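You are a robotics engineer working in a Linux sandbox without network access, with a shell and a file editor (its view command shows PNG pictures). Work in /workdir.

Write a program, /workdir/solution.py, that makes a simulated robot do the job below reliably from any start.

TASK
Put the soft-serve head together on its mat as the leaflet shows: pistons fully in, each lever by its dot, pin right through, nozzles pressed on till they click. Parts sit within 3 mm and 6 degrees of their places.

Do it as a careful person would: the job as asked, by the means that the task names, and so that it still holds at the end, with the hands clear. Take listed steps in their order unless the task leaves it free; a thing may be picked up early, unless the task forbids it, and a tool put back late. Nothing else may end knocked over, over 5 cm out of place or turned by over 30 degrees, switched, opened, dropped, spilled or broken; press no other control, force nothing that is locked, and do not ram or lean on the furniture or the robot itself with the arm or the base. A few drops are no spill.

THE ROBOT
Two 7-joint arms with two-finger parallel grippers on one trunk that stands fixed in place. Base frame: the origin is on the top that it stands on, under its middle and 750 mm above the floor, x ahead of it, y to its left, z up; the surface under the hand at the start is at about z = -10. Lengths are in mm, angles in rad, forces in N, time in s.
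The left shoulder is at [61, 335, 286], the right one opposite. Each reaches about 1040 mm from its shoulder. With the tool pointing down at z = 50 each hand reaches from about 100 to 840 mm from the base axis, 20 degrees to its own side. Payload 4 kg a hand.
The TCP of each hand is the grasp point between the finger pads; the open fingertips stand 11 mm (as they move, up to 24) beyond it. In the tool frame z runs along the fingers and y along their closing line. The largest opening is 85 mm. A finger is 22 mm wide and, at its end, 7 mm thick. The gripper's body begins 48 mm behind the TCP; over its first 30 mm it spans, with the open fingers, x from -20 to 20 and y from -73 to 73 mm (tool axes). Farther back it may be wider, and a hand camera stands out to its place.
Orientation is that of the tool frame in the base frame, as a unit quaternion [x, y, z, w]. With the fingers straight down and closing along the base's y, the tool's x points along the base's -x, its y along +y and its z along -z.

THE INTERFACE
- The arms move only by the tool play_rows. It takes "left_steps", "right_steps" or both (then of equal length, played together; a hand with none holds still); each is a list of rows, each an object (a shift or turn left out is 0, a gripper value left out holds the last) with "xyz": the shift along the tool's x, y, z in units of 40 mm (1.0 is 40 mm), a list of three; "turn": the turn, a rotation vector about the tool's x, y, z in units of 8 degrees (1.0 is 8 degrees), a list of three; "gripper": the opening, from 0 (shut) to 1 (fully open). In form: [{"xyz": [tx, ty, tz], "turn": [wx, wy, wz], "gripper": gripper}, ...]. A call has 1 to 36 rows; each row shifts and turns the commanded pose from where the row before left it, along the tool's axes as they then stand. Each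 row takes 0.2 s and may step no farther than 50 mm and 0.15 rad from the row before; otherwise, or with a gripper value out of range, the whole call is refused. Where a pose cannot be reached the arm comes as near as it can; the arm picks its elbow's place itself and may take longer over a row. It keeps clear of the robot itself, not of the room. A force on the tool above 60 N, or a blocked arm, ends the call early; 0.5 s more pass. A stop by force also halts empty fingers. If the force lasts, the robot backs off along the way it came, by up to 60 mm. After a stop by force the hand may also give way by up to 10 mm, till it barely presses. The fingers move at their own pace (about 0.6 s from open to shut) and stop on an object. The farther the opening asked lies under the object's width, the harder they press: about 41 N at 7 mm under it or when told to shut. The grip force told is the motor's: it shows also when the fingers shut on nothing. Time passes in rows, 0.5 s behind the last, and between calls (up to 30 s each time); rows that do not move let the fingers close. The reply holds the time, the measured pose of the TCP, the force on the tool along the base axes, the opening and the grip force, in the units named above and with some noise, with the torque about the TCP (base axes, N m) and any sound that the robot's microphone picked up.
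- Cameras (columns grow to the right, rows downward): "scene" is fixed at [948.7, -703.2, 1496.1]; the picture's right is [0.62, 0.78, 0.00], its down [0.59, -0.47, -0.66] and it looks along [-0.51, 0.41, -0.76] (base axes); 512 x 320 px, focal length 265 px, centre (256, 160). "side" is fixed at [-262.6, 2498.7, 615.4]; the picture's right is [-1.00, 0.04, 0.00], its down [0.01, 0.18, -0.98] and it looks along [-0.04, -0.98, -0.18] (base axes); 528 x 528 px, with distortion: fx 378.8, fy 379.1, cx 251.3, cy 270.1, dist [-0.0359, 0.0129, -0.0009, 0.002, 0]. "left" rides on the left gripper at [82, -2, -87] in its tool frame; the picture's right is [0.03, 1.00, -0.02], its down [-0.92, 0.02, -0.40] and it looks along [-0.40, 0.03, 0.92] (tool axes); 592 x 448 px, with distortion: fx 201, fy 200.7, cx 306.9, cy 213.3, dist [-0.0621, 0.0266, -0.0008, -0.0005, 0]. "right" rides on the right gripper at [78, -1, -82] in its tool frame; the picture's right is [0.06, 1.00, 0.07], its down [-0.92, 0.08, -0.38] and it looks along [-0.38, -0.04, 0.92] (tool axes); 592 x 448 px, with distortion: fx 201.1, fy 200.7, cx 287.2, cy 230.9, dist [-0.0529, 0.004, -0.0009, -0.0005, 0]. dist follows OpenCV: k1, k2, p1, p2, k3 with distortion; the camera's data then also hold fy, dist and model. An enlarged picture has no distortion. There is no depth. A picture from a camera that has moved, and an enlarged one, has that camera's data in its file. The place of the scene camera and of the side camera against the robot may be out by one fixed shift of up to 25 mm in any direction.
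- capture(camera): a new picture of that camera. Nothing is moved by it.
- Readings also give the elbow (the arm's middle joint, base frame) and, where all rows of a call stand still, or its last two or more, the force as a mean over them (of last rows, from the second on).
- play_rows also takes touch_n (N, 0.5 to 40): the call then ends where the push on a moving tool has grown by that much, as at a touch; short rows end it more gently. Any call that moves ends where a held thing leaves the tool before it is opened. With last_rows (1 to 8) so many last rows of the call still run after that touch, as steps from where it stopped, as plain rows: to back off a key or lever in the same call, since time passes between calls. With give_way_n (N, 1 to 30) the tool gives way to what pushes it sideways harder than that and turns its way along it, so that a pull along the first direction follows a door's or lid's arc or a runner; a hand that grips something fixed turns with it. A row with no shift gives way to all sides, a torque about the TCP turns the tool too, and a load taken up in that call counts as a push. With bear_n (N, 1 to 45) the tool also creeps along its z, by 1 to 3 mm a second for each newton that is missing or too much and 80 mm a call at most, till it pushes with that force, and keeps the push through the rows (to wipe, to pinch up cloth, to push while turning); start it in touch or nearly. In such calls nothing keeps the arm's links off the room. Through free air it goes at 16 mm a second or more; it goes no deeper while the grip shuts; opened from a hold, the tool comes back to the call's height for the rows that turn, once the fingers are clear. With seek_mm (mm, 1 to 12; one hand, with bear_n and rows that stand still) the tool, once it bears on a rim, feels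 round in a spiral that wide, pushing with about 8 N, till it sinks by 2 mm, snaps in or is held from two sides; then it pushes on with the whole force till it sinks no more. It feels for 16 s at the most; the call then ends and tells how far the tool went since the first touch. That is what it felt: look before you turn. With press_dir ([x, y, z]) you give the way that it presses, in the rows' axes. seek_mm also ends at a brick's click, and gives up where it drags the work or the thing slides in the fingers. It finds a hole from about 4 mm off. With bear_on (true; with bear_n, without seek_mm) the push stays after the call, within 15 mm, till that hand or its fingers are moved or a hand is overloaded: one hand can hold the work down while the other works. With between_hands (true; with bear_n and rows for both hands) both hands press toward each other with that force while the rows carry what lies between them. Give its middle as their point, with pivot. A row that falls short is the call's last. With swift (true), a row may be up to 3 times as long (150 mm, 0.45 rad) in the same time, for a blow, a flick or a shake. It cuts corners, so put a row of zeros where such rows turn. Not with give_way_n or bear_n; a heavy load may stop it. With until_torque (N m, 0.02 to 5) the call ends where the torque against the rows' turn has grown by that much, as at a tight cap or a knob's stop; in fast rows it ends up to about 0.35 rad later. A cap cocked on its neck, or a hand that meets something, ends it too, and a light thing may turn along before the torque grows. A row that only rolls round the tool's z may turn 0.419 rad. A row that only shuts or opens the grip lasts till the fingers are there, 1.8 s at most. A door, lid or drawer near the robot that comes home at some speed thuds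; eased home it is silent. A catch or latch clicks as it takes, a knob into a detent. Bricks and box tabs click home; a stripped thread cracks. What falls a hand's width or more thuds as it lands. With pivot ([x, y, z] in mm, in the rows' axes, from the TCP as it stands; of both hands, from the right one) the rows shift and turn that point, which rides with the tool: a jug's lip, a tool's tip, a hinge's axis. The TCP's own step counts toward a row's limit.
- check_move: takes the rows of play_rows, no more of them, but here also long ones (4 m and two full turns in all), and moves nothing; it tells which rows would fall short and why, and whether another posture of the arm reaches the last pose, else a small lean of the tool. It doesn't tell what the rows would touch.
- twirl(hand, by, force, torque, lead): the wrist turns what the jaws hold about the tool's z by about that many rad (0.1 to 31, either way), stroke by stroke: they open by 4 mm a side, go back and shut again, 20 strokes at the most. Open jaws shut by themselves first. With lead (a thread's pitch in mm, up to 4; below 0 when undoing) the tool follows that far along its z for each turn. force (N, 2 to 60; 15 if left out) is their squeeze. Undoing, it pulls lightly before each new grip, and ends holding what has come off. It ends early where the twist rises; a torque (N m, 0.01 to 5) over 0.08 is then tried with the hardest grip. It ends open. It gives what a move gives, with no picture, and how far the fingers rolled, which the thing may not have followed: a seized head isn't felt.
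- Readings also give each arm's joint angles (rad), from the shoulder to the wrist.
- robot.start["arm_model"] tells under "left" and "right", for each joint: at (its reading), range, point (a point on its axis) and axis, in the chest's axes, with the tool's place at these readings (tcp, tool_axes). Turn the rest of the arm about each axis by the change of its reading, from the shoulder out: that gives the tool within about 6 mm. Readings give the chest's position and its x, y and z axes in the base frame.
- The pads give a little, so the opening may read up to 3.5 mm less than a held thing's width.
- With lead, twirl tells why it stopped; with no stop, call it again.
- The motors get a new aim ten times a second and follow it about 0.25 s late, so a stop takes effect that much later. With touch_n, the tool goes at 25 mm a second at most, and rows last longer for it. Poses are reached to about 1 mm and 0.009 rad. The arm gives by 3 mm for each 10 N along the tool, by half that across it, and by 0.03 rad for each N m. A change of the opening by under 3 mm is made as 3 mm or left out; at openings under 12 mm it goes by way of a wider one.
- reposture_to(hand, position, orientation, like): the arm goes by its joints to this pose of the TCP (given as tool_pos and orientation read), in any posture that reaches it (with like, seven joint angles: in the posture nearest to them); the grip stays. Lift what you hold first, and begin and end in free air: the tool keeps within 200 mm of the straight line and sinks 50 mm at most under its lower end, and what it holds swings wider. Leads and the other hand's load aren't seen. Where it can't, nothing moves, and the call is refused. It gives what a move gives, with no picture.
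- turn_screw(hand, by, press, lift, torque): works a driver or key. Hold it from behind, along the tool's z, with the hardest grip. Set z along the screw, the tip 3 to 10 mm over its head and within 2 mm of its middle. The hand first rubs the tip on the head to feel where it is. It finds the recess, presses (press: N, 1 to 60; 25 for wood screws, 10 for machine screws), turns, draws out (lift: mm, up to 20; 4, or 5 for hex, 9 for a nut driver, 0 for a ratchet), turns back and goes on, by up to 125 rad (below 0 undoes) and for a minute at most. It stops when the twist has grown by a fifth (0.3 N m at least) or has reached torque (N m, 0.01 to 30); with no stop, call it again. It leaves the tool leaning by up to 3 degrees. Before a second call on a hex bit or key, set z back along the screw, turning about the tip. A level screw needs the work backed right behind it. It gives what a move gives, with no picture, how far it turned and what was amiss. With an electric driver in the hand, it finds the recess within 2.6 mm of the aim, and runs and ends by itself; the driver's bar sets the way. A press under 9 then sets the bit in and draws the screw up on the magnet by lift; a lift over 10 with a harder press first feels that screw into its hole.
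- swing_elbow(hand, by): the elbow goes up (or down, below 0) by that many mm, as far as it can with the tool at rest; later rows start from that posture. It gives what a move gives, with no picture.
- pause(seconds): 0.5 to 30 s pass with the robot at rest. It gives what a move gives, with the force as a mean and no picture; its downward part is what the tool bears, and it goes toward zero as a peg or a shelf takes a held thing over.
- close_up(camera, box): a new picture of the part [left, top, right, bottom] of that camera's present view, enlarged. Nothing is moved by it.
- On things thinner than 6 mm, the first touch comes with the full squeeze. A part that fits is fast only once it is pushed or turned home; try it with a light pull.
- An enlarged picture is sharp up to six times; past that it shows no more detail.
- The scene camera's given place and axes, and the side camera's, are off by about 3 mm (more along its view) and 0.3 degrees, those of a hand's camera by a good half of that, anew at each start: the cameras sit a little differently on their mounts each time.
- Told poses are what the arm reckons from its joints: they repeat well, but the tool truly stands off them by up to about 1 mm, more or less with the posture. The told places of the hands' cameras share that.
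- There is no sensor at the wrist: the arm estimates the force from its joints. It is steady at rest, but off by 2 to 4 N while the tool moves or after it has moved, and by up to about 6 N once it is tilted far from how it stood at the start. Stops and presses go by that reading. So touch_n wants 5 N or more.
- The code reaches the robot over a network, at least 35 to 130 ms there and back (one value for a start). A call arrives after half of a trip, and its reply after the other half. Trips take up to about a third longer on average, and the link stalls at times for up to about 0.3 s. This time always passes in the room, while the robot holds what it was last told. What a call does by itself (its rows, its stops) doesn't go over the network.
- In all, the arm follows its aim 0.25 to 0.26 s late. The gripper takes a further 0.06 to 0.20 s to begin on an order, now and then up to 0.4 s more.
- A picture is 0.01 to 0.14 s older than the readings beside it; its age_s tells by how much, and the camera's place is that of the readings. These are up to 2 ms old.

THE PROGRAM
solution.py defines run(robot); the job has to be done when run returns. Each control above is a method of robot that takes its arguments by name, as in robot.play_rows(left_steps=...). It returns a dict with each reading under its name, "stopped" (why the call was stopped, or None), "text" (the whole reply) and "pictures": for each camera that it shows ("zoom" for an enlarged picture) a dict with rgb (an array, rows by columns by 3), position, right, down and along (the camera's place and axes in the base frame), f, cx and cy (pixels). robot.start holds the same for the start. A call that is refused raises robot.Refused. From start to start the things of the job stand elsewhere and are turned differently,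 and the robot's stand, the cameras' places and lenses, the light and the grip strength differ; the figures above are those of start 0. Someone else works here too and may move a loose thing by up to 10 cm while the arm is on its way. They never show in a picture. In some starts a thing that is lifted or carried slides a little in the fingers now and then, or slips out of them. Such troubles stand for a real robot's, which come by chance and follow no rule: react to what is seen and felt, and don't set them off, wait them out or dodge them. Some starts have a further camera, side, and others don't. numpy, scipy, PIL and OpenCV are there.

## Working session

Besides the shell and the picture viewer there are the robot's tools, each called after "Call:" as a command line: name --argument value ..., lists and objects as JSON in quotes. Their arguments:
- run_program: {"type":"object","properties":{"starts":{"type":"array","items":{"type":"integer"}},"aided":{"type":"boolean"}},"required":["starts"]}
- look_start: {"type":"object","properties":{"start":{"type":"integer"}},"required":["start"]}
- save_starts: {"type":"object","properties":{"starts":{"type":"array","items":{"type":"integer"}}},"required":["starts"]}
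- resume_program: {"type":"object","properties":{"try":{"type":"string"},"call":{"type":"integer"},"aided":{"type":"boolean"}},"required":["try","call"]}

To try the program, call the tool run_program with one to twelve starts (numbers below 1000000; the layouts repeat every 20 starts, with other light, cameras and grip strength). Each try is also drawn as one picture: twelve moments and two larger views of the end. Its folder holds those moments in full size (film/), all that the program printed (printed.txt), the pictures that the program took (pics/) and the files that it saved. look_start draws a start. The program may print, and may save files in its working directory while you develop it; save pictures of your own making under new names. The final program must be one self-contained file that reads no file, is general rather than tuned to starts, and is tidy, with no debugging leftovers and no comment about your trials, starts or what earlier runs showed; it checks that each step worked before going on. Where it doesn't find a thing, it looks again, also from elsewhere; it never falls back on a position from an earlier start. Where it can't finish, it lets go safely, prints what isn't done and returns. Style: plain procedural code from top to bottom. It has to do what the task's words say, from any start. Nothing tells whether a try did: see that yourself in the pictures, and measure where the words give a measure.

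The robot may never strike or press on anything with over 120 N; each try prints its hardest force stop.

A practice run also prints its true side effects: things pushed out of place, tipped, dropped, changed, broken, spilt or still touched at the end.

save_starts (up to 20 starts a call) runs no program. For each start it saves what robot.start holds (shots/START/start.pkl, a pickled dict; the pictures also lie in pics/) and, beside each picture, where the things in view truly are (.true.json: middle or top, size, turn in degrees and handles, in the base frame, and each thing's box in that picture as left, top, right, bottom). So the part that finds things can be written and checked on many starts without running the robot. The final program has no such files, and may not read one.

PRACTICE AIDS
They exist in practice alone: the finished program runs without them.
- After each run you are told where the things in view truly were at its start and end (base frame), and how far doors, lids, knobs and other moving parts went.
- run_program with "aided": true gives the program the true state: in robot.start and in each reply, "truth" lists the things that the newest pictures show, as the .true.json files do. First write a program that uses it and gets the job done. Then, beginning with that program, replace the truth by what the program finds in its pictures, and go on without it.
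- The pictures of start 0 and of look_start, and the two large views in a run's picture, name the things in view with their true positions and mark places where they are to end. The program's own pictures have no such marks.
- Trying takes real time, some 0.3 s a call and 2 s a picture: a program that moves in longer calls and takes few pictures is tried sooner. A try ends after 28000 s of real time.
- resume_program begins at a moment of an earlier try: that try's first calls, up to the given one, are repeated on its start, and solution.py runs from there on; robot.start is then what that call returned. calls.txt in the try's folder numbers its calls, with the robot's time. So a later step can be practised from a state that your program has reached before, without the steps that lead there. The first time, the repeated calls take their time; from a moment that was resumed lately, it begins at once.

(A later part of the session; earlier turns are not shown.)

```bash
cd /workdir && cat src/50_finding.py src/85_survey.py
```

```text
# ---------------------------------------------------------------- colours
# A tint is log(red / green), log(blue / green) and log brightness, against the table top.

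TINTS = {
    "brown": ((0.47, -0.35, -0.70), (0.20, 0.35, 0.35)),
    "yellow": ((0.06, -0.90, 0.10), (0.15, 0.38, 0.35)),
    "pink": ((0.55, 0.13, 0.00), (0.22, 0.22, 0.35)),
    "blue": ((-0.50, 0.55, -0.30), (0.28, 0.25, 0.40)),
    "black": ((0.04, -0.06, -1.20), (0.15, 0.17, 0.50)),
    "green": ((-0.33, -0.14, -0.25), (0.12, 0.15, 0.45)),
    "white": ((-0.02, -0.05, 0.60), (0.13, 0.15, 0.28)),
    "steel": ((0.02, -0.18, 0.00), (0.22, 0.30, 0.70)),
    "grey": ((0.00, 0.00, -0.05), (0.12, 0.12, 0.40)),
    "mat": ((-0.04, -0.09, -0.85), (0.12, 0.14, 0.35)),
}


def tint_of(rgb):
    mix = np.float32([[1, 0, 1 / 3], [-1, -1, 1 / 3], [0, 1, 1 / 3]])
    return np.log(rgb.astype(np.float32) + 4) @ mix


def level_grid(centre, radius, spacing, height):
    ticks = np.arange(-radius, radius + 1, spacing)
    xs, ys = np.meshgrid(centre[0] + ticks, centre[1] + ticks)
    return np.stack([xs, ys, np.full(xs.shape, float(height))], -1)


def look_round(cell, hand):
    """A whole view, with the table top's tint and a mask of where the hands don't block it."""
    view = look(cell, hand)
    rows, columns = view.rgb.shape[:2]
    pixels = np.stack(np.meshgrid(np.arange(4, columns, 8), np.arange(4, rows, 8)), -1)
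    free = np.zeros(pixels.shape[:2], np.uint8)
    free.flat[visible(view, view.pose[:3, 3] + 900 * ray(view, pixels).reshape(-1, 3), [])] = 1
    free = cv2.resize(free, (columns, rows)) * (view.rgb.max(2) > 0)
    view.free = cv2.erode(free, np.ones((5, 5))).astype(np.float32)
    spots = project(view, level_grid((600, 0), 560, 28, cell.table)[:, 10:-10])
    tints = tint_of(sample(view.rgb, spots))[sample(view.free, spots) > 0.9]
    usual = np.float32([0.08, -0.07, 4.95])
    crowd = np.exp(-0.5 * norm((tints[:, None] - tints) / (0.04, 0.04, 0.2)) ** 2).sum(1)
    crowd *= np.exp(-0.5 * norm((tints - usual) / (0.15, 0.15, 0.4)) ** 2)
    view.grey = tints[crowd.argmax()] if len(tints) else usual
    return view


def likeness(view, rgb, colour):
    centre, spread = np.float32(TINTS[colour])
    return np.exp(-0.5 * norm((tint_of(rgb) - view.grey - centre) / spread) ** 2)


# ---------------------------------------------------------------- finding the big things

def rectangle(half_x, half_y, z):
    along = np.linspace(-1, 1, 7)[:-1]
    side = np.c_[along, np.ones(6)]
    corners = np.vstack([side, -side, side[:, ::-1] * [1, -1], side[:, ::-1] * [-1, 1]])
    return np.c_[corners * [half_x, half_y], np.full(24, z)]


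SHEET = frame(axes=turn(-27 * DEG * Y)) @ frame(148 * Z, axes_along(X, Y))
PATCHES = {
    "block": [(rectangle(72, 30, 52), "white", 1), (rectangle(104, 88, 0) + 10 * Y, "mat", 1)],
    "lever board": [(rectangle(118, 98, 9), "green", 1), (rectangle(145, 125, 0), "green", -1)],
    "piston board": [(rectangle(118, 88, 9), "green", 1), (rectangle(145, 115, 0), "green", -1)],
    "leaflet": [(apply(SHEET, rectangle(195, 133, 0)), "white", 1.5),
                (apply(SHEET, rectangle(226, 164, 0)), "white", -1)],
}


def level_guesses(cell, thing, views, around, radius):
    """Poses on the table at which the views show the thing's colours, the likeliest first."""
    places = level_grid(around, radius, 16, cell.table).reshape(-1, 3)
    turns = [turn(angle * DEG * Z) for angle in range(0, 360, 10)]
    scores = np.zeros((len(turns), len(places)))
    for view, (points, colour, weight) in itertools.product(views, PATCHES[thing.kind]):
        evidence = cv2.blur((likeness(view, view.rgb, colour) - 0.35) * view.free, (3, 3))
        local = np.float32(apply(inverse(view.pose), places) @ view.lens.T)
        for score, axes in zip(scores, turns):
            offsets = thing.scale * points @ axes.T @ view.pose[:3, :3] @ view.lens.T
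            rays = local[:, None] + np.float32(offsets)
            score += weight * sample(evidence, rays[..., :2] / np.maximum(rays[..., 2:], 1)).mean(1)
    best = scores.max(1)
    peaks = np.flatnonzero((best >= np.roll(best, 1)) & (best >= np.roll(best, -1)))
    return [frame(places[scores[i].argmax()], turns[i])
            for i in peaks[np.argsort(-best[peaks])][:4] if best[i] >= best.max() - 0.3 * abs(best.max())]


def find_level(cell, thing, views, around, radius):
    """Finds a big thing that stands level on the table. Tells if it did."""
    guesses = [thing.pose]
    if thing.pose is None:
        guesses = [shifted(guess, shift) for guess in level_guesses(cell, thing, views, around, radius)
                   for shift in level_grid((0, 0), 12, 12, 0).reshape(-1, 3)]
    pose = best_fit(views, thing.form, guesses, 11, 16, hold=LEVEL)
    if edge_score(views, thing.form, pose, 2) > SURE[thing.kind]:
        thing.pose = pose
    return thing.pose is not None


def calibrate(cell, pad_views, block_views):
    """Fits how the cameras sit on the hands, and the block's pose and size, to views of the
    hands' own open pads and of the block.

    The unknowns: each camera's shift and turn on its mount, the block's shift, turn and
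    growth, and a small shift of each view for what the arm doesn't know of its own place.
    """
    block = cell.block
    stiffness = np.r_[[25, 25, 8, 3e6, 3e6, 3e6] * 2, [0.1] * 5, [250] * 3 * len(block_views)]
    total = np.r_[cell.mount["left"], cell.mount["right"], np.zeros(len(stiffness) - 12)]
    for reach in (3.5, 3, 2.5, 2, 1.5, 1, 0.7, 0.7):
        targets = [(view, block.form, block.pose) for view in block_views]
        targets += [(view, PADS, view.tool) for view in pad_views]
        matches, slopes = [], []
        for i, (view, form, pose) in enumerate(targets):
            if m := match_edges(view, form, pose, reach):
                slope = np.zeros((len(m.off), len(total)))
                first, axes = 6 * HANDS.index(view.hand), view.pose[:3, :3]
                swings = np.cross(m.points - view.pose[:3, 3], m.sideways)
                slope[:, first:first + 6] = -np.c_[m.sideways @ axes, swings @ axes]
                if i < len(block_views):
                    arms = m.points - pose[:3, 3]
                    slope[:, 12:17] = np.c_[m.sideways, np.cross(arms, m.sideways) @ Z, dot(arms, m.sideways)]
                    slope[:, 17 + 3 * i:20 + 3 * i] = -m.sideways
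                matches.append(m)
                slopes.append(slope)
        step = best_step(matches, slopes, reach, stiffness, -total)
        total += step
        if block_views:
            block.pose = shifted(turned(block.pose, step[15] * Z, block.pose[:3, 3]), step[12:15])
            resize(block, block.scale * (1 + step[16]))
        cell.mount = dict(zip(HANDS, total[:12].reshape(2, 6)))
        slacks = list(total[17:].reshape(-1, 3)) + [0] * len(pad_views)
        for view, slack in zip(block_views + pad_views, slacks):
            view.pose = shifted(mounted(view.told, cell.mount[view.hand]), slack)


def size_block(cell, views):
    """Gives the roughly placed block the size and pose that suit the views best."""
    block, rough, fits = cell.block, cell.block.pose, []
    for scale in np.arange(0.91, 1.1, 0.03):
        resize(block, scale)
        guesses = [shifted(rough, rise * Z) for rise in range(-16, 17, 4)]
        pose = best_fit(views, block.form, guesses, 6, 3, hold=LEVEL)
        fits.append((edge_score(views, block.form, pose, 1.5), scale, pose))
    _, scale, block.pose = max(fits, key=lambda fit: fit[0])
    resize(block, scale)


# ---------------------------------------------------------------- finding the parts

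BLOBS = {  # length and width of a part's coloured stretch, and the height of its middle on the part
    "piston": (90, 20, 46), "nozzle": (26, 24, 11), "stopper": (20, 14, 23),
    "lever": (38, 16, 54), "pin": (166, 7, 87),
}
JOLTS = np.random.default_rng(0).normal(size=(40, 6))


def bar(length, width, angle, size):
    """A mask of a turned rectangle, on a grid of 2 mm."""
    local = level_grid((0, 0), size, 2, 0) @ turn(angle * Z)
    inside = np.clip(((length / 2, width / 2) - np.abs(local[..., :2])) / 2 + 0.5, 0, 1)
    return np.float32(inside.prod(-1))


def blobs(cell, view, part, around, radius):
    """Places and headings, just over the table, where the view shows something like the part."""
    length, width, _ = part.scale * np.array(BLOBS[part.kind])
    unclaimed = view.free.copy()
    for thing in known(cell):
        share = 0 if thing.colour == part.colour else {"block": 0.5, "leaflet": 0.2}.get(thing.kind, 1)
        pixels = project(view, apply(thing.pose, thing.form.skin))
        pixels = pixels[in_picture(view, pixels, -300)]
        if share < 1 and len(pixels):
            cover = cv2.fillConvexPoly(np.ones_like(unclaimed), cv2.convexHull(np.int32(pixels)), share)
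            unclaimed *= cv2.erode(cover, np.ones((3, 3)))
    grid = level_grid(around, radius, 2, cell.table + 20)
    pixels = project(view, grid)
    plan = sample(view.rgb, pixels)
    ground = cv2.medianBlur(plan, 2 * int(width) + 5)
    oddness = norm(tint_of(plan) - tint_of(ground)) ** 2
    alike = likeness(view, plan, part.colour)
    rivals = sum(likeness(view, plan, colour) for colour in COLOURS if colour != part.colour)
    evidence = alike ** 2 / (alike + rivals + 0.01) * oddness / (oddness + 0.015) * sample(unclaimed, pixels)
    evidence *= np.minimum(1, 3 * sum(likeness(view, ground, colour) for colour in ("grey", "green", "mat")))
    angles = np.linspace(0, np.pi, int(6 + 2.5 * length / width), endpoint=False)
    size = 2 * int((length + width) / 4 + 8)
    responses = []
    for angle in angles:
        core = bar(length, width, angle, size)
        rim = bar(length + 16, width + 16, angle, size) - bar(length + 4, width + 4, angle, size)
        ends = bar(length + 26, width, angle, size) - bar(length + 8, width, angle, size)
        responses.append(cv2.filter2D(evidence, -1, core / core.sum() - rim / rim.sum() - 0.6 * ends / ends.sum()))
    response, which = np.max(responses, 0), np.argmax(responses, 0)
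    floor = max(0.08, 0.35 * response.max())
    while response.max() > floor:
        at = np.unravel_index(response.argmax(), response.shape)
        yield grid[at], heading(angles[which[at]])
        local = np.abs((grid - grid[at]) @ turn(angles[which[at]] * Z))
        response[(local[..., 0] < 0.9 * length) & (local[..., 1] < width + 4)] = 0


def meeting(first, second):
    """Where the rays of two sightings come nearest, and how near."""
    eyes = [sighting.view.pose[:3, 3] for sighting in (first, second)]
    runs = np.linalg.lstsq(np.c_[first.ray, -second.ray], eyes[1] - eyes[0])[0]
    one, other = eyes[0] + runs[0] * first.ray, eyes[1] + runs[1] * second.ray
    return (one + other) / 2, norm(one - other)


def rolls_of(part, step):
    return [turn(roll * DEG * Z) for roll in range(0, 360, step if part.kind == "lever" else 360)]


def part_guesses(part, centre, sightings):
    """The ways in which a part may lie with its coloured stretch at the centre."""
    length, width, height = part.scale * np.array(BLOBS[part.kind])
    if length > 2 * width:
        axes = [Z] + [turn(angle * DEG * unit(np.cross(s.along, s.ray))) @ s.along
                      for s in sightings for angle in range(0, 360, 15)]
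    else:
        axes = [Z, -Z] + [slope_up(a, e) for e in range(-60, 61, 20) for a in range(0, 360, 15 + abs(e) // 4)]
    return [frame(centre, axes_along(axis, Z) @ roll) @ frame(-height * Z)
            for axis in axes for roll in rolls_of(part, 30)]


def look_alikes(part, pose, views):
    """Poses that might be mistaken for this one: slid, rolled, end for end, askew or nearer."""
    height = part.scale * BLOBS[part.kind][2]
    slides = np.arange(-2 - height // 15, 3 + height // 15) * 2.5
    changes = [frame(slide * Z, flip @ roll) for flip in (np.eye(3), turn(np.pi * X))
               for roll in rolls_of(part, 20) for slide in (slides if part.kind != "lever" else [0])]
    changes += [frame(2.5 * jolt[:3], turn(jolt[3:] * 3.5 / height)) for jolt in JOLTS]
    return ([pose @ frame(height * Z) @ change @ frame(-height * Z) for change in changes]
            + [shifted(pose, by * unit(view.pose[:3, 3] - apply(pose, height * Z)))
               for view in views for by in range(-15, 16, 3)])


def best_fit(views, form, poses, reach, count, screens=(), hold=FREE):
    """Fits ever fewer of the guessed poses ever more closely. Gives the best one."""
    for keep, shares in ((count, (1, 0.8)), (count // 3 + 1, (0.6, 0.45)), (count // 8 + 1, (0.3, 0.2))):
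        poses = sorted(poses, key=lambda pose: -edge_score(views, form, pose, reach * shares[0]))
        poses = [fit_pose(views, form, pose, reach * np.array(shares), screens * (keep < 9), hold)
                 for pose in poses[:keep]]
    return max(poses, key=lambda pose: edge_score(views, form, pose, 0.18 * reach))


def screens_near(cell, place, but=()):
    return [(t.form, t.pose) for t in known(cell, but) if distance_to(t.form, t.pose, [place])[0] < 90]


def recognise(cell, part, sightings):
    """Gives the part its pose if two sightings show it."""
    centre, miss = meeting(*sightings)
    apart = norm(sightings[0].ray - sightings[1].ray)
    taken = [distance_to(t.form, t.pose, [centre])[0] < 2 for t in known(cell) if t.kind == part.kind]
    if miss > 9 + BLOBS[part.kind][0] / 15 or apart < 0.2 or not -8 < centre[2] - cell.table < 140 or any(taken):
        return
    views, screens = [s.view for s in sightings], screens_near(cell, centre)
    pose = best_fit(views, part.form, part_guesses(part, centre, sightings), 5, 48, screens)
    for reach in (4, 3):
        pose = best_fit(views, part.form, look_alikes(part, pose, views), reach, 16, screens)
    part.score = min(edge_score([view], part.form, pose, 0.9, screens) for view in views)
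    if part.score > SURE[part.kind]:
        part.pose = pose


def missing(things):
    return [thing for thing in things if thing.pose is None]


def spot(cell, hand, wide, parts, around, earlier):
    """Looks closely at whatever may be one of these like parts, and pairs it with earlier sightings."""
    kind, sightings = parts[0].kind, []
    for place, along in itertools.islice(blobs(cell, wide, parts[0], around, 330), len(parts) + 2):
        margin = 1.25 * norm(parts[0].form.skin - BLOBS[kind][2] * Z).max() + 6
        new = Record(ray=unit(place - wide.pose[:3, 3]), along=along, view=look_at(cell, hand, place, margin))
        for old in sorted(earlier, key=lambda old: meeting(old, new)[1])[:2]:
            if missing(parts):
                recognise(cell, missing(parts)[0], (old, new))
        sightings.append(new)
        if not missing(parts):
            break
    earlier += sightings


VIEWPOINTS = [(-80, 66, 320), (100, 68, 320), (180, 62, 270), (0, 74, 250), (-130, 48, 250), (130, 48, 250)]


def search(cell, things, around, viewpoints=VIEWPOINTS):
    """Looks at a place on the table from one side after another till the things are found."""
    hand = "left" if around[1] > 0 else "right"
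    around, wides, sightings = np.r_[around[:2], cell.table], [], collections.defaultdict(list)
    for azimuth, elevation, distance in viewpoints:
        if missing(things) and watch(cell, hand, around, slope_up(azimuth * SIDE[hand], elevation), distance):
            wides.append(look_round(cell, hand))
            for thing in things:
                if thing.kind in PATCHES:
                    find_level(cell, thing, wides, around, 170)
            for colour in dict.fromkeys(thing.colour for thing in missing(things) if thing.colour):
                parts = [thing for thing in missing(things) if thing.colour == colour]
                spot(cell, hand, wides[-1], parts, around, sightings[colour])


# ---------------------------------------------------------------- the job

def rise_to_overview(cell):
    for hand in HANDS:
        tool = tool_pose(cell, hand)
        glide(cell, hand, shifted(tool, max(0, 335 - tool[2, 3]) * Z), 200)
        glide(cell, hand, frame((490, 330 * SIDE[hand], 350), tool[:3, :3]), 200)
    for hand in HANDS:
        outward = heading(100 * DEG * SIDE[hand])
        overview = frame((560, 250 * SIDE[hand], 330), tool_axes(heading(70 * DEG * SIDE[hand]), 32 * DEG, outward))
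        swing_to(cell, hand, postures(hand, [overview])[0][0])


def survey_block(cell):
    """Finds the block and the leaflet, and from the block the job's size and the table's height."""
    block, pad_views = cell.block, []
    for hand in HANDS:
        pad_views.append(look_at(cell, hand, apply(tool_pose(cell, hand), PADS.skin), 6))
        pad_views[-1].screens = []
    calibrate(cell, pad_views, [])
    wides = [look_round(cell, hand) for hand in HANDS]
    if not find_level(cell, block, wides, (570, 0), 300):
        raise Setback("the block is not to be seen")
    find_level(cell, cell.leaflet, wides, block.pose[:3, 3] - 180 * X, 260)
    views = [look_at(cell, hand, skin_of(block), 20) for hand in HANDS]
    for azimuth, elevation, distance, camera_side in ((115, 56, 250, 70), (60, 64, 220, -15)):
        for hand in HANDS:
            if watch(cell, hand, middle(block.form, block.pose), slope_up(azimuth * SIDE[hand], elevation),
                     distance, 2 * heading(camera_side * DEG * SIDE[hand])):
                views.append(look_at(cell, hand, skin_of(block), 15))
    size_block(cell, views)
    calibrate(cell, pad_views, views)
    block.score = edge_score(views, block.form, block.pose)
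    cell.table = block.pose[2, 3] - 6


def list_parts(scale):
    """The parts in the leaflet's order, each with its seat."""
    def part(kind, colour, origin, axis):
        return new_thing(kind, colour, scale, frame(scale * np.array(origin), axes_along(axis, X)))

    return ([part("piston", "white", (x, -30, 24), Y) for x in STATIONS]
            + [part("nozzle", "black", (x, -36, 24), -Y) for x in STATIONS]
            + [part("stopper", "blue", (x, -15, 28.7), Z) for x in (-26, 26)]
            + [part("lever", colour, (x, 24, 48), Z) for x, colour in zip(STATIONS, COLOURS)]
            + [part("pin", "steel", (-79, 28, 59), X)])


def survey_parts(cell):
    """Finds the two drying boards and the parts on and about them."""
    scale = cell.block.scale
    cell.parts = list_parts(scale)
    cell.things += cell.parts
    for board, side, kinds in (("piston board", 1, ("piston", "pin")), ("lever board", -1, ("nozzle", "stopper", "lever"))):
        things = [new_thing(board, scale=scale)] + [part for part in cell.parts if part.kind in kinds]
        cell.things.append(things[0])
        for thing in things:
            thing.last_seen = apply(cell.block.pose, (30, 290 * side, 0))
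        search(cell, things, things[0].last_seen)


def new_cell(robot):
    block, leaflet = new_thing("block"), new_thing("leaflet")
    return Record(robot=robot, reading=robot.start, table=-7.0, block=block, leaflet=leaflet,
                  things=[block, leaflet], parts=[], held=dict.fromkeys(HANDS),
                  mount={hand: np.zeros(6) for hand in HANDS},
                  camera={hand: camera_in_tool(robot.start, hand) for hand in HANDS})
```

```bash
cd /workdir && cat src/60_planning.py src/70_handling.py src/80_job.py
```

```text
# ---------------------------------------------------------------- choosing grips
# Where a part may be gripped: height on its axis, its width there, and angles of the tool
# (0 comes along the axis from the outer end, 90 from the side).

GRIP_PLACES = {
    "piston": [(88, 22, (45, 60, 75, 90)), (36, 22, (60, 90, 120)), (12, 22, (135, 180))],
    "nozzle": [(13, 30, (30, 45, 60, 75, 90)), (9, 30, (105, 120, 135, 180))],
    "stopper": [(28, 16, (0, 15, 30, 45, 60, 90)), (8, 9.5, (90, 135, 180))],
    "lever": [(66, 17, (0, 15, 30, 45, 60, 90)), (40, 17, (60, 75, 90, 105, 120))],
    "pin": [(z, 16 if z > 154 else 5.6, (60, 75, 90, 105, 120)) for z in (162, 112, 85, 62)],
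}
PAD_SPOTS = [(0, 9, 0.0), (0, 6, 0.15), (0, 3, 0.7), (0, 1, 1.5), (6.5, 4.5, 0.8), (-6.5, 4.5, 0.8)]
ROLLS = np.array([frame(axes=turn(angle * DEG * Z)) for angle in range(0, 360, 15)])
STROKE = {"piston": 66, "nozzle": 12, "stopper": 19.3, "lever": 20, "pin": 154}
MAY_LET_GO = {"piston": (0,), "nozzle": (0, 4), "stopper": (0, 9), "lever": (0,), "pin": (0, 60, 88, 110)}
STANDOFF, HOVER = 4, 50


def tool_on_axis(height, angle, flip, across, depth, width):
    """The tool's pose, in a part's frame, with a spot of its pads on the part's axis."""
    toward = -np.cos(angle * DEG) * Z - np.sin(angle * DEG) * X
    axes = np.stack([np.cross(flip * Y, toward), flip * Y, toward], 1)
    return frame(height * Z, axes) @ frame((-across, 0, depth - fingertip(width)))


def grips_of(part):
    grips = []
    for height, width, angles in GRIP_PLACES[part.kind]:
        for angle, flip, (across, depth, cost) in itertools.product(angles, (1, -1), PAD_SPOTS):
            tool = tool_on_axis(height * part.scale, angle, flip, across, depth, width * part.scale)
            unseen_tip = tool[2, 0] > 0 and part.kind in ("piston", "pin")
            if across == 0 or 40 < angle % 90 < 65:
                grips.append(Record(tool=tool, width=width * part.scale, cost=cost + unseen_tip))
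    return grips


def awkwardness(hand, tools, most_lean=62):
    """A cost for each tool pose: how much it leans and strains the arm; inf is out of reach."""
    lean = np.arccos(np.clip(-tools[..., 2, 2], -1, 1))
    costs, fair = np.full(lean.shape, np.inf), lean < most_lean * DEG
    if fair.any():
        costs[fair] = postures(hand, tools[fair])[1] + 1.5 * lean[fair] ** 2
    return costs


def seat_pose(cell, part):
    return cell.block.pose @ part.seat


def placing_costs(cell, hand, part, tools):
    """Costs of seating the part with these tool poses on it, for each roll that it may end in."""
    seats = seat_pose(cell, part) @ (ROLLS[:1] if part.kind == "lever" else ROLLS)
    start = advanced(seats, STROKE[part.kind] * part.scale + STANDOFF) @ tools[..., None, :, :]
    ends = (frame(HOVER * Z) @ start, seats @ tools[..., None, :, :])
    return np.maximum(*(awkwardness(hand, end) for end in ends))


def best_placing(cell, hand, part, tool, width):
    """The roll with which to seat a part so held, and how far short of home to let it go."""
    costs = placing_costs(cell, hand, part, tool)
    points = surroundings(cell, [part], near=seat_pose(cell, part))
    for short, i in itertools.product(MAY_LET_GO[part.kind], np.argsort(costs)[:3]):
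        seat = seat_pose(cell, part) @ ROLLS[i]
        outs = np.linspace(short, STROKE[part.kind], 3) * part.scale
        rooms = (clearance(cell, gripper_shape(round(width + spare)), advanced(seat, out) @ tool, points, 2)
                 for out in outs for spare in (0, 12))
        if np.isfinite(costs[i]) and all(room > 0.8 for room in rooms):
            return Record(roll=ROLLS[i], short=short * part.scale)
    return None


def can_grip(cell, part, tool, width, opening, elbow_room):
    """Whether the fingers can close on the lying part without meeting its support or neighbours."""
    pose, floor = part.pose @ tool, max(cell.table, lowest(part.form, part.pose))
    opened, closed = gripper_shape(round(width + opening)), gripper_shape(round(width))
    if min(lowest(closed, pose), lowest(opened, pose)) < floor + 1:
        return False
    if distance_to(opened, tool, part.form.skin).min() < 1.5:
        return False
    if (distance_to(closed, tool, part.form.skin) < -1.5).any():
        return False
    for thing in known(cell, [part]):
        wanted = {"lever board": 0.7, "piston board": 0.7, "leaflet": 12, "block": 2}.get(thing.kind, elbow_room)
        points = apply(thing.pose, thing.form.skin)
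        if any(clearance(cell, form, pose, points, wanted + 1, floor=False) < wanted for form in (opened, closed)):
            return False
    return True


def best_handover(cell, giver, part, tool, width):
    """Where a part so held can be offered, and how the other hand then takes it to seat it."""
    taker, grips = OTHER[giver], grips_of(part)
    takes = ROLLS @ np.array([grip.tool for grip in grips])[:, None]
    costs = placing_costs(cell, taker, part, takes if part.kind == "lever" else takes[:, :1]).min(-1)
    costs = costs + np.array([grip.cost for grip in grips])[:, None] + 2 * (takes[..., :3, 2] @ tool[:3, 2]) ** 2
    giver_skin = apply(tool, gripper_shape(round(width + 14)).skin)
    giver_skin = np.vstack([giver_skin, apply(tool, gripper_shape(round(width)).skin)])
    tried = 0
    for i, j in zip(*np.unravel_index(np.argsort(costs, axis=None), costs.shape)):
        if np.isinf(costs[i, j]) or tried > 5:
            break
        forms = [gripper_shape(round(grips[i].width + spare)) for spare in (0, 18)]
        if all(distance_to(form, takes[i, j], giver_skin).min() > 2.5 for form in forms):
            if best_placing(cell, taker, part, takes[i, j], grips[i].width):
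                tried += 1
                offer = best_offer(cell, part, {giver: tool, taker: takes[i, j]})
                if offer is not None:
                    return Record(offer=offer, tool=takes[i, j], width=grips[i].width)
    return None


def all_tool_turns(leans):
    return np.array([frame(axes=tool_axes(heading(side * DEG), lean * DEG, heading(toward * DEG)))
                     for lean in leans for toward in range(0, 360, 30 if lean else 360)
                     for side in range(0, 360, 20)])


def best_offer(cell, part, tools):
    """A pose of the part in the air at which both hands can hold it as given."""
    points = surroundings(cell, [part])
    places = [(x, cell.block.pose[1, 3] / 2 + y, z) for x in (470, 560) for y in (-110, 0, 110) for z in (130, 190)]
    turns = all_tool_turns((15, 30, 45, 60, 75)) @ frame(axes=tools["left"][:3, :3].T)
    poses = np.vstack([frame(place) @ turns @ frame(-middle(part.form, np.eye(4))) for place in places])
    costs = poses[:, 2, 3] / 200
    for hand in HANDS:
        fair = np.isfinite(costs)
        costs[fair] += awkwardness(hand, advanced(poses[fair] @ tools[hand], -HOVER / 2), 80)
    for pose in poses[np.argsort(costs)[:min(60, np.isfinite(costs).sum())]]:
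        held = {hand: pose @ tools[hand] for hand in HANDS}
        ways = {hand: postures(hand, [held[hand], advanced(held[hand], -HOVER)]) for hand in HANDS}
        spine = arm_spine("right", held["right"], forward("right", ways["right"][0][0])[1])
        rooms = [clearance(cell, part.form, pose, points, 25)]
        for hand, (joints, strain) in ways.items():
            rooms += [clearance(cell, gripper_shape(40), held[hand], points, 25), 30 - strain.max(),
                      arm_clearance(cell, hand, held[hand], joints[0], spine if hand == "left" else None)]
        if min(rooms) >= 25:
            return pose
    return None


def best_pick(cell, part):
    """The hand and grip to pick the part with: one that can seat it, else one that can hand it
    over, else any by which it can be laid down afresh."""
    grips = grips_of(part)
    tools = ROLLS @ np.array([grip.tool for grip in grips])[:, None]
    tools_to_seat = tools if part.kind == "lever" else tools[:, :1]
    cautions = [(16, 4, 0.0), (9, 1.5, 0.4), (7, -3, 5.0)]
    costs = []
    for hand in HANDS:
        pick = np.maximum(awkwardness(hand, part.pose @ tools), awkwardness(hand, advanced(part.pose @ tools, -HOVER)))
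        pick += np.array([grip.cost for grip in grips])[:, None]
        seat = placing_costs(cell, hand, part, tools_to_seat).min(-1)
        costs.append([[pick + rest + extra for _, _, extra in cautions] for rest in (seat, 3.5, 12)])
    costs, verdicts = np.array(costs), {}
    order = np.argsort(costs, axis=None)[:np.isfinite(costs).sum()]
    for h, way, caution, i, j in zip(*np.unravel_index(order, costs.shape)):
        hand, tool, width = HANDS[h], tools[i, j], grips[i].width
        key = (h, way, i, j if part.kind == "lever" and way == 0 else 0)
        if verdicts.get(key, True) and can_grip(cell, part, tool, width, *cautions[caution][:2]):
            verdicts[key] = way == 2 or (best_placing, best_handover)[way](cell, hand, part, tool, width)
            if verdicts[key]:
                return Record(hand=hand, tool=tool, width=width, opening=width + cautions[caution][0])
    return None


def best_push(cell, hand, face, stroke, but=(), besides=()):
    """The pose at which shut fingertips touch a face, to push it along its -z or to back it.

    Besides are further (shape, pose) pairs to keep clear of.
    """
    touches = [tool_on_axis(0, 0, 1, 0, 0, 0)]
    touches += [tool_on_axis(0, angle, flip, -11 * flip, 0, 0) for angle in (25, 40, 55, 70, 82) for flip in (1, -1)]
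    tools = (face @ ROLLS[:, None] @ np.array(touches)).reshape(-1, 4, 4)
    way = [frame(-share * stroke * face[:3, 2]) for share in (0, 0.5, 1)]
    costs = np.max([awkwardness(hand, move @ tools) for move in way + [frame(HOVER * Z)]], 0)
    costs += 0.2 * joint_travel(cell, hand, postures(hand, tools)[0])
    points = surroundings(cell, but, near=face)
    others = np.vstack([apply(pose, form.skin) for form, pose in besides] + [np.zeros((0, 3))])
    for tool in tools[np.argsort(costs)[:np.isfinite(costs).sum()]]:
        if all(clearance(cell, gripper_shape(0), move @ shifted(tool, 2 * face[:3, 2]), points, 2) > 0.5 for move in way):
            if clearance(cell, gripper_shape(0), tool, others, 22, floor=False) >= 22:
                return tool
    return None


def best_rest(cell, hand, part):
    """A tool pose that lays the held part low on a free spot of the table."""
    form, points = gripper_shape(round(finger_gap(cell, hand)) + 12), surroundings(cell, [part], hand)
    turns = all_tool_turns((0, 15, 30, 45, 60))
    centres = np.array([middle(part.form, t @ part.in_hand) for t in turns])
    depths = np.array([min(lowest(form, t) - 1, lowest(part.form, t @ part.in_hand)) for t in turns])
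    spots = level_grid((520, 0), 520, 40, cell.table)[:, 9:-9].reshape(-1, 3)
    spots = [spot for spot in spots if norm(points[:, :2] - spot[:2]).min() > 75
             and norm(spot - cell.block.pose[:3, 3]) > 210]
    for spot in sorted(spots, key=lambda spot: norm(spot - part.pose[:3, 3]))[:12]:
        tools = turns.copy()
        tools[:, :3, 3] = spot - np.c_[centres[:, :2], depths]
        costs = awkwardness(hand, tools) + 0.6 * (centres[:, 2] - depths)
        for tool in tools[np.argsort(costs)[:min(8, np.isfinite(costs).sum())]]:
            if clearance(cell, form, tool, points, 15, floor=False) >= 15:
                return tool
    return None


# ---------------------------------------------------------------- handling parts

def name_of(part):
    return f"{part.colour} lever" if part.kind == "lever" else part.kind


def skin_of(thing):
    return apply(thing.pose, thing.form.skin)


def stand_aside(cell, hand):
    axes = tool_axes(heading(45 * DEG * SIDE[hand]), 20 * DEG, SIDE[hand] * Y)
    return any(travel(cell, hand, frame((520, y * SIDE[hand], z), axes)) for y, z in ((470, 220), (400, 340)))


def make_way(cell, hand, tools):
    """Takes the other hand away if it would be near this one at any of these poses."""
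    other_form, other_pose = gripper(cell, OTHER[hand])
    points = apply(other_pose, other_form.skin)
    rooms = [min(clearance(cell, gripper_shape(50), tool, points, 20, floor=False),
                 arm_clearance(cell, hand, tool, joints, spine_now(cell, OTHER[hand]), leaflet=False))
             for tool, joints in zip(tools, postures(hand, tools)[0])]
    if min(rooms) < 20:
        stand_aside(cell, OTHER[hand])


def reach(cell, hand, goal):
    if not (travel(cell, hand, goal) or stand_aside(cell, OTHER[hand]) and travel(cell, hand, goal)):
        raise Setback(f"the {hand} hand finds no free way")


def follow(cell, thing, views, guesses, hold):
    """Updates a thing's pose from views of it. Tells whether it is about where it was thought."""
    screens = screens_near(cell, middle(thing.form, thing.pose), [thing])
    pose = best_fit(views, thing.form, guesses, 3.5, 6, screens, hold)
    thing.score = edge_score(views, thing.form, pose, 0.7, screens)
    if thing.score > SURE[thing.kind]:
        thing.pose = pose
    return thing.score > SURE[thing.kind]


def nudges(pose, size):
    return [shifted(pose, shift) for shift in level_grid((0, 0), size, 3, 0).reshape(-1, 3)]


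def find_part(cell, part):
    """Looks for a part round where it was last seen, then all over the table."""
    part.pose = None
    search(cell, [part], part.last_seen, VIEWPOINTS[:4])
    places = [np.array([x, y, 0]) for x in (450, 720) for y in (-480, -160, 160, 480)]
    for place in sorted(places, key=lambda place: norm(place - part.last_seen)):
        search(cell, [part], place, VIEWPOINTS[:2])
    if part.pose is None:
        raise Setback(f"the {name_of(part)} is not to be seen")


def lose(part, why):
    part.last_seen, part.pose, part.seated = middle(part.form, part.pose), None, False
    return Setback(f"the {name_of(part)} {why}")


def close_on(cell, hand, part, tool, width):
    """Goes in from the hover to the grip and shuts the fingers. Tells if they hold the part."""
    goal = part.pose @ tool
    glide(cell, hand, advanced(goal, -12))
    glide(cell, hand, goal, 25, touch_n=12)
    set_gap(cell, hand, 0)
    return abs(finger_gap(cell, hand) - width + 0.7) < 3.2


def pick_up(cell, part):
    """Takes the part from where it lies. Tells which hand has it."""
    plan = best_pick(cell, part)
    if plan is None:
        raise lose(part, "lies where the fingers can't get at it")
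    hand, planned = plan.hand, part.pose
    hover = advanced(planned @ plan.tool, -HOVER)
    make_way(cell, hand, [hover, planned @ plan.tool])
    set_gap(cell, hand, max(plan.opening, 50))
    reach(cell, hand, hover)
    if not follow(cell, part, [look_at(cell, hand, skin_of(part), 12)], nudges(part.pose, 3), CLOSE):
        raise lose(part, "is no longer where it lay")
    set_gap(cell, hand, plan.opening)
    if not close_on(cell, hand, part, plan.tool, plan.width):
        let_go(cell, hand, plan.opening)
        raise lose(part, "didn't come between the fingers")
    grab(cell, hand, part, plan.tool)
    glide(cell, hand, shifted(tool_pose(cell, hand), HOVER * Z), 80)
    return hand


def grab(cell, hand, part, tool):
    cell.held = {hand: part, OTHER[hand]: None}
    part.in_hand, part.width = inverse(tool), finger_gap(cell, hand)


def let_go(cell, hand, opening):
    """Opens the fingers and draws them back."""
    cell.held[hand] = None
    set_gap(cell, hand, opening)
    glide(cell, hand, advanced(tool_pose(cell, hand), -HOVER))


def check_grip(cell, hand, part, views):
    """Measures how the part sits in the fingers, in which it may have slid or swung."""
    tool = tool_pose(cell, hand)
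    pads = apply(tool, (fingertip(part.width) - 6) * Z)
    slips = (turned(shifted(part.pose, tool[:3, :3] @ (x, 0, z)), angle * DEG * tool[:3, 1], pads)
             for x in range(-12, 13, 4) for z in range(-8, 13, 4) for angle in range(-40, 41, 5))
    before = part.pose
    if not follow(cell, part, views, [before], CLOSE) or part.score < 1.3 * SURE[part.kind]:
        if not follow(cell, part, views, [part.pose, *slips], FREE):
            raise Setback(f"the {name_of(part)} doesn't sit in the fingers as thought")
    part.in_hand = inverse(tool) @ part.pose


def hand_over(cell, giver, part):
    """Passes the part to the other hand, in a grip by which that can seat it."""
    taker, plan = OTHER[giver], best_handover(cell, giver, part, inverse(part.in_hand), part.width)
    if plan is None:
        raise Setback(f"the {name_of(part)} can't be seated or passed on as it is held")
    offer = plan.offer @ inverse(part.in_hand)
    make_way(cell, giver, [offer, advanced(offer, 60)])
    reach(cell, giver, offer)
    set_gap(cell, taker, plan.width + 18)
    if not travel(cell, taker, advanced(part.pose @ plan.tool, -HOVER)):
        raise Setback(f"the {taker} hand finds no free way to the other")
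    check_grip(cell, giver, part, [look_at(cell, taker, skin_of(part))])
    if not close_on(cell, taker, part, plan.tool, plan.width):
        let_go(cell, taker, plan.width + 18)
        raise Setback(f"the {taker} hand didn't get hold of the {name_of(part)}")
    opening = part.width + 14
    grab(cell, taker, part, plan.tool)
    let_go(cell, giver, opening)
    return taker


def lay_down(cell, hand, part):
    """Lays the held part on the table, to be found and taken afresh."""
    rest = best_rest(cell, hand, part)
    if rest is None:
        raise Setback(f"there is no free spot for the {name_of(part)}")
    reach(cell, hand, shifted(rest, 35 * Z))
    glide(cell, hand, rest, 20, touch_n=6)
    let_go(cell, hand, part.width + 12)
    lose(part, "was laid down")


def fetch(cell, part):
    """Gets the part into a hand that can seat it. Gives that hand and how it will."""
    if part.pose is None:
        find_part(cell, part)
    hand = pick_up(cell, part)
    for _ in range(3):
        check_grip(cell, hand, part, [look_at(cell, hand, skin_of(part))])
        if placing := best_placing(cell, hand, part, inverse(part.in_hand), part.width):
            return hand, placing
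        hand = hand_over(cell, hand, part)
    raise Setback(f"the {name_of(part)} can't be seated as it is held")


# ---------------------------------------------------------------- seating parts

def follow_block(cell, view):
    """Updates the block's pose, and that of the parts in it, from a view. Tells if it shows there."""
    found = follow(cell, cell.block, [view], nudges(cell.block.pose, 6), STANDING)
    for part in cell.parts:
        if part.seated:
            part.pose = seat_pose(cell, part)
    return found


def anchored(cell, view):
    """The view with its camera's place corrected so that it sees the block where that is known to be."""
    block = cell.block
    screens = screens_near(cell, block.pose[:3, 3], [block])
    seen = fit_pose([view], block.form, block.pose, (3.5, 2.5, 1.5, 1, 0.7), screens, LEVEL)
    view.pose = block.pose @ inverse(seen) @ view.pose
    return view


def aim(cell, hand, part, placing, watchers):
    """Lines the held part up before its seat, by where the cameras see it against the block."""
    def start():
        return advanced(seat_pose(cell, part) @ placing.roll, STROKE[part.kind] * part.scale + STANDOFF)

    for _ in range(4):
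        scene = np.vstack([skin_of(part), apply(seat_pose(cell, part), part.form.skin)])
        views = [look_at(cell, h, scene, 22) for h in [hand] + watchers]
        if not follow_block(cell, views[0]):
            raise Setback("the block is no longer where it stood")
        check_grip(cell, hand, part, [anchored(cell, view) for view in views])
        error = norm(apply(start(), part.form.skin) - skin_of(part)).max()
        settle(cell, hand, start() @ inverse(part.in_hand))
        if error < 1.2:
            return
```

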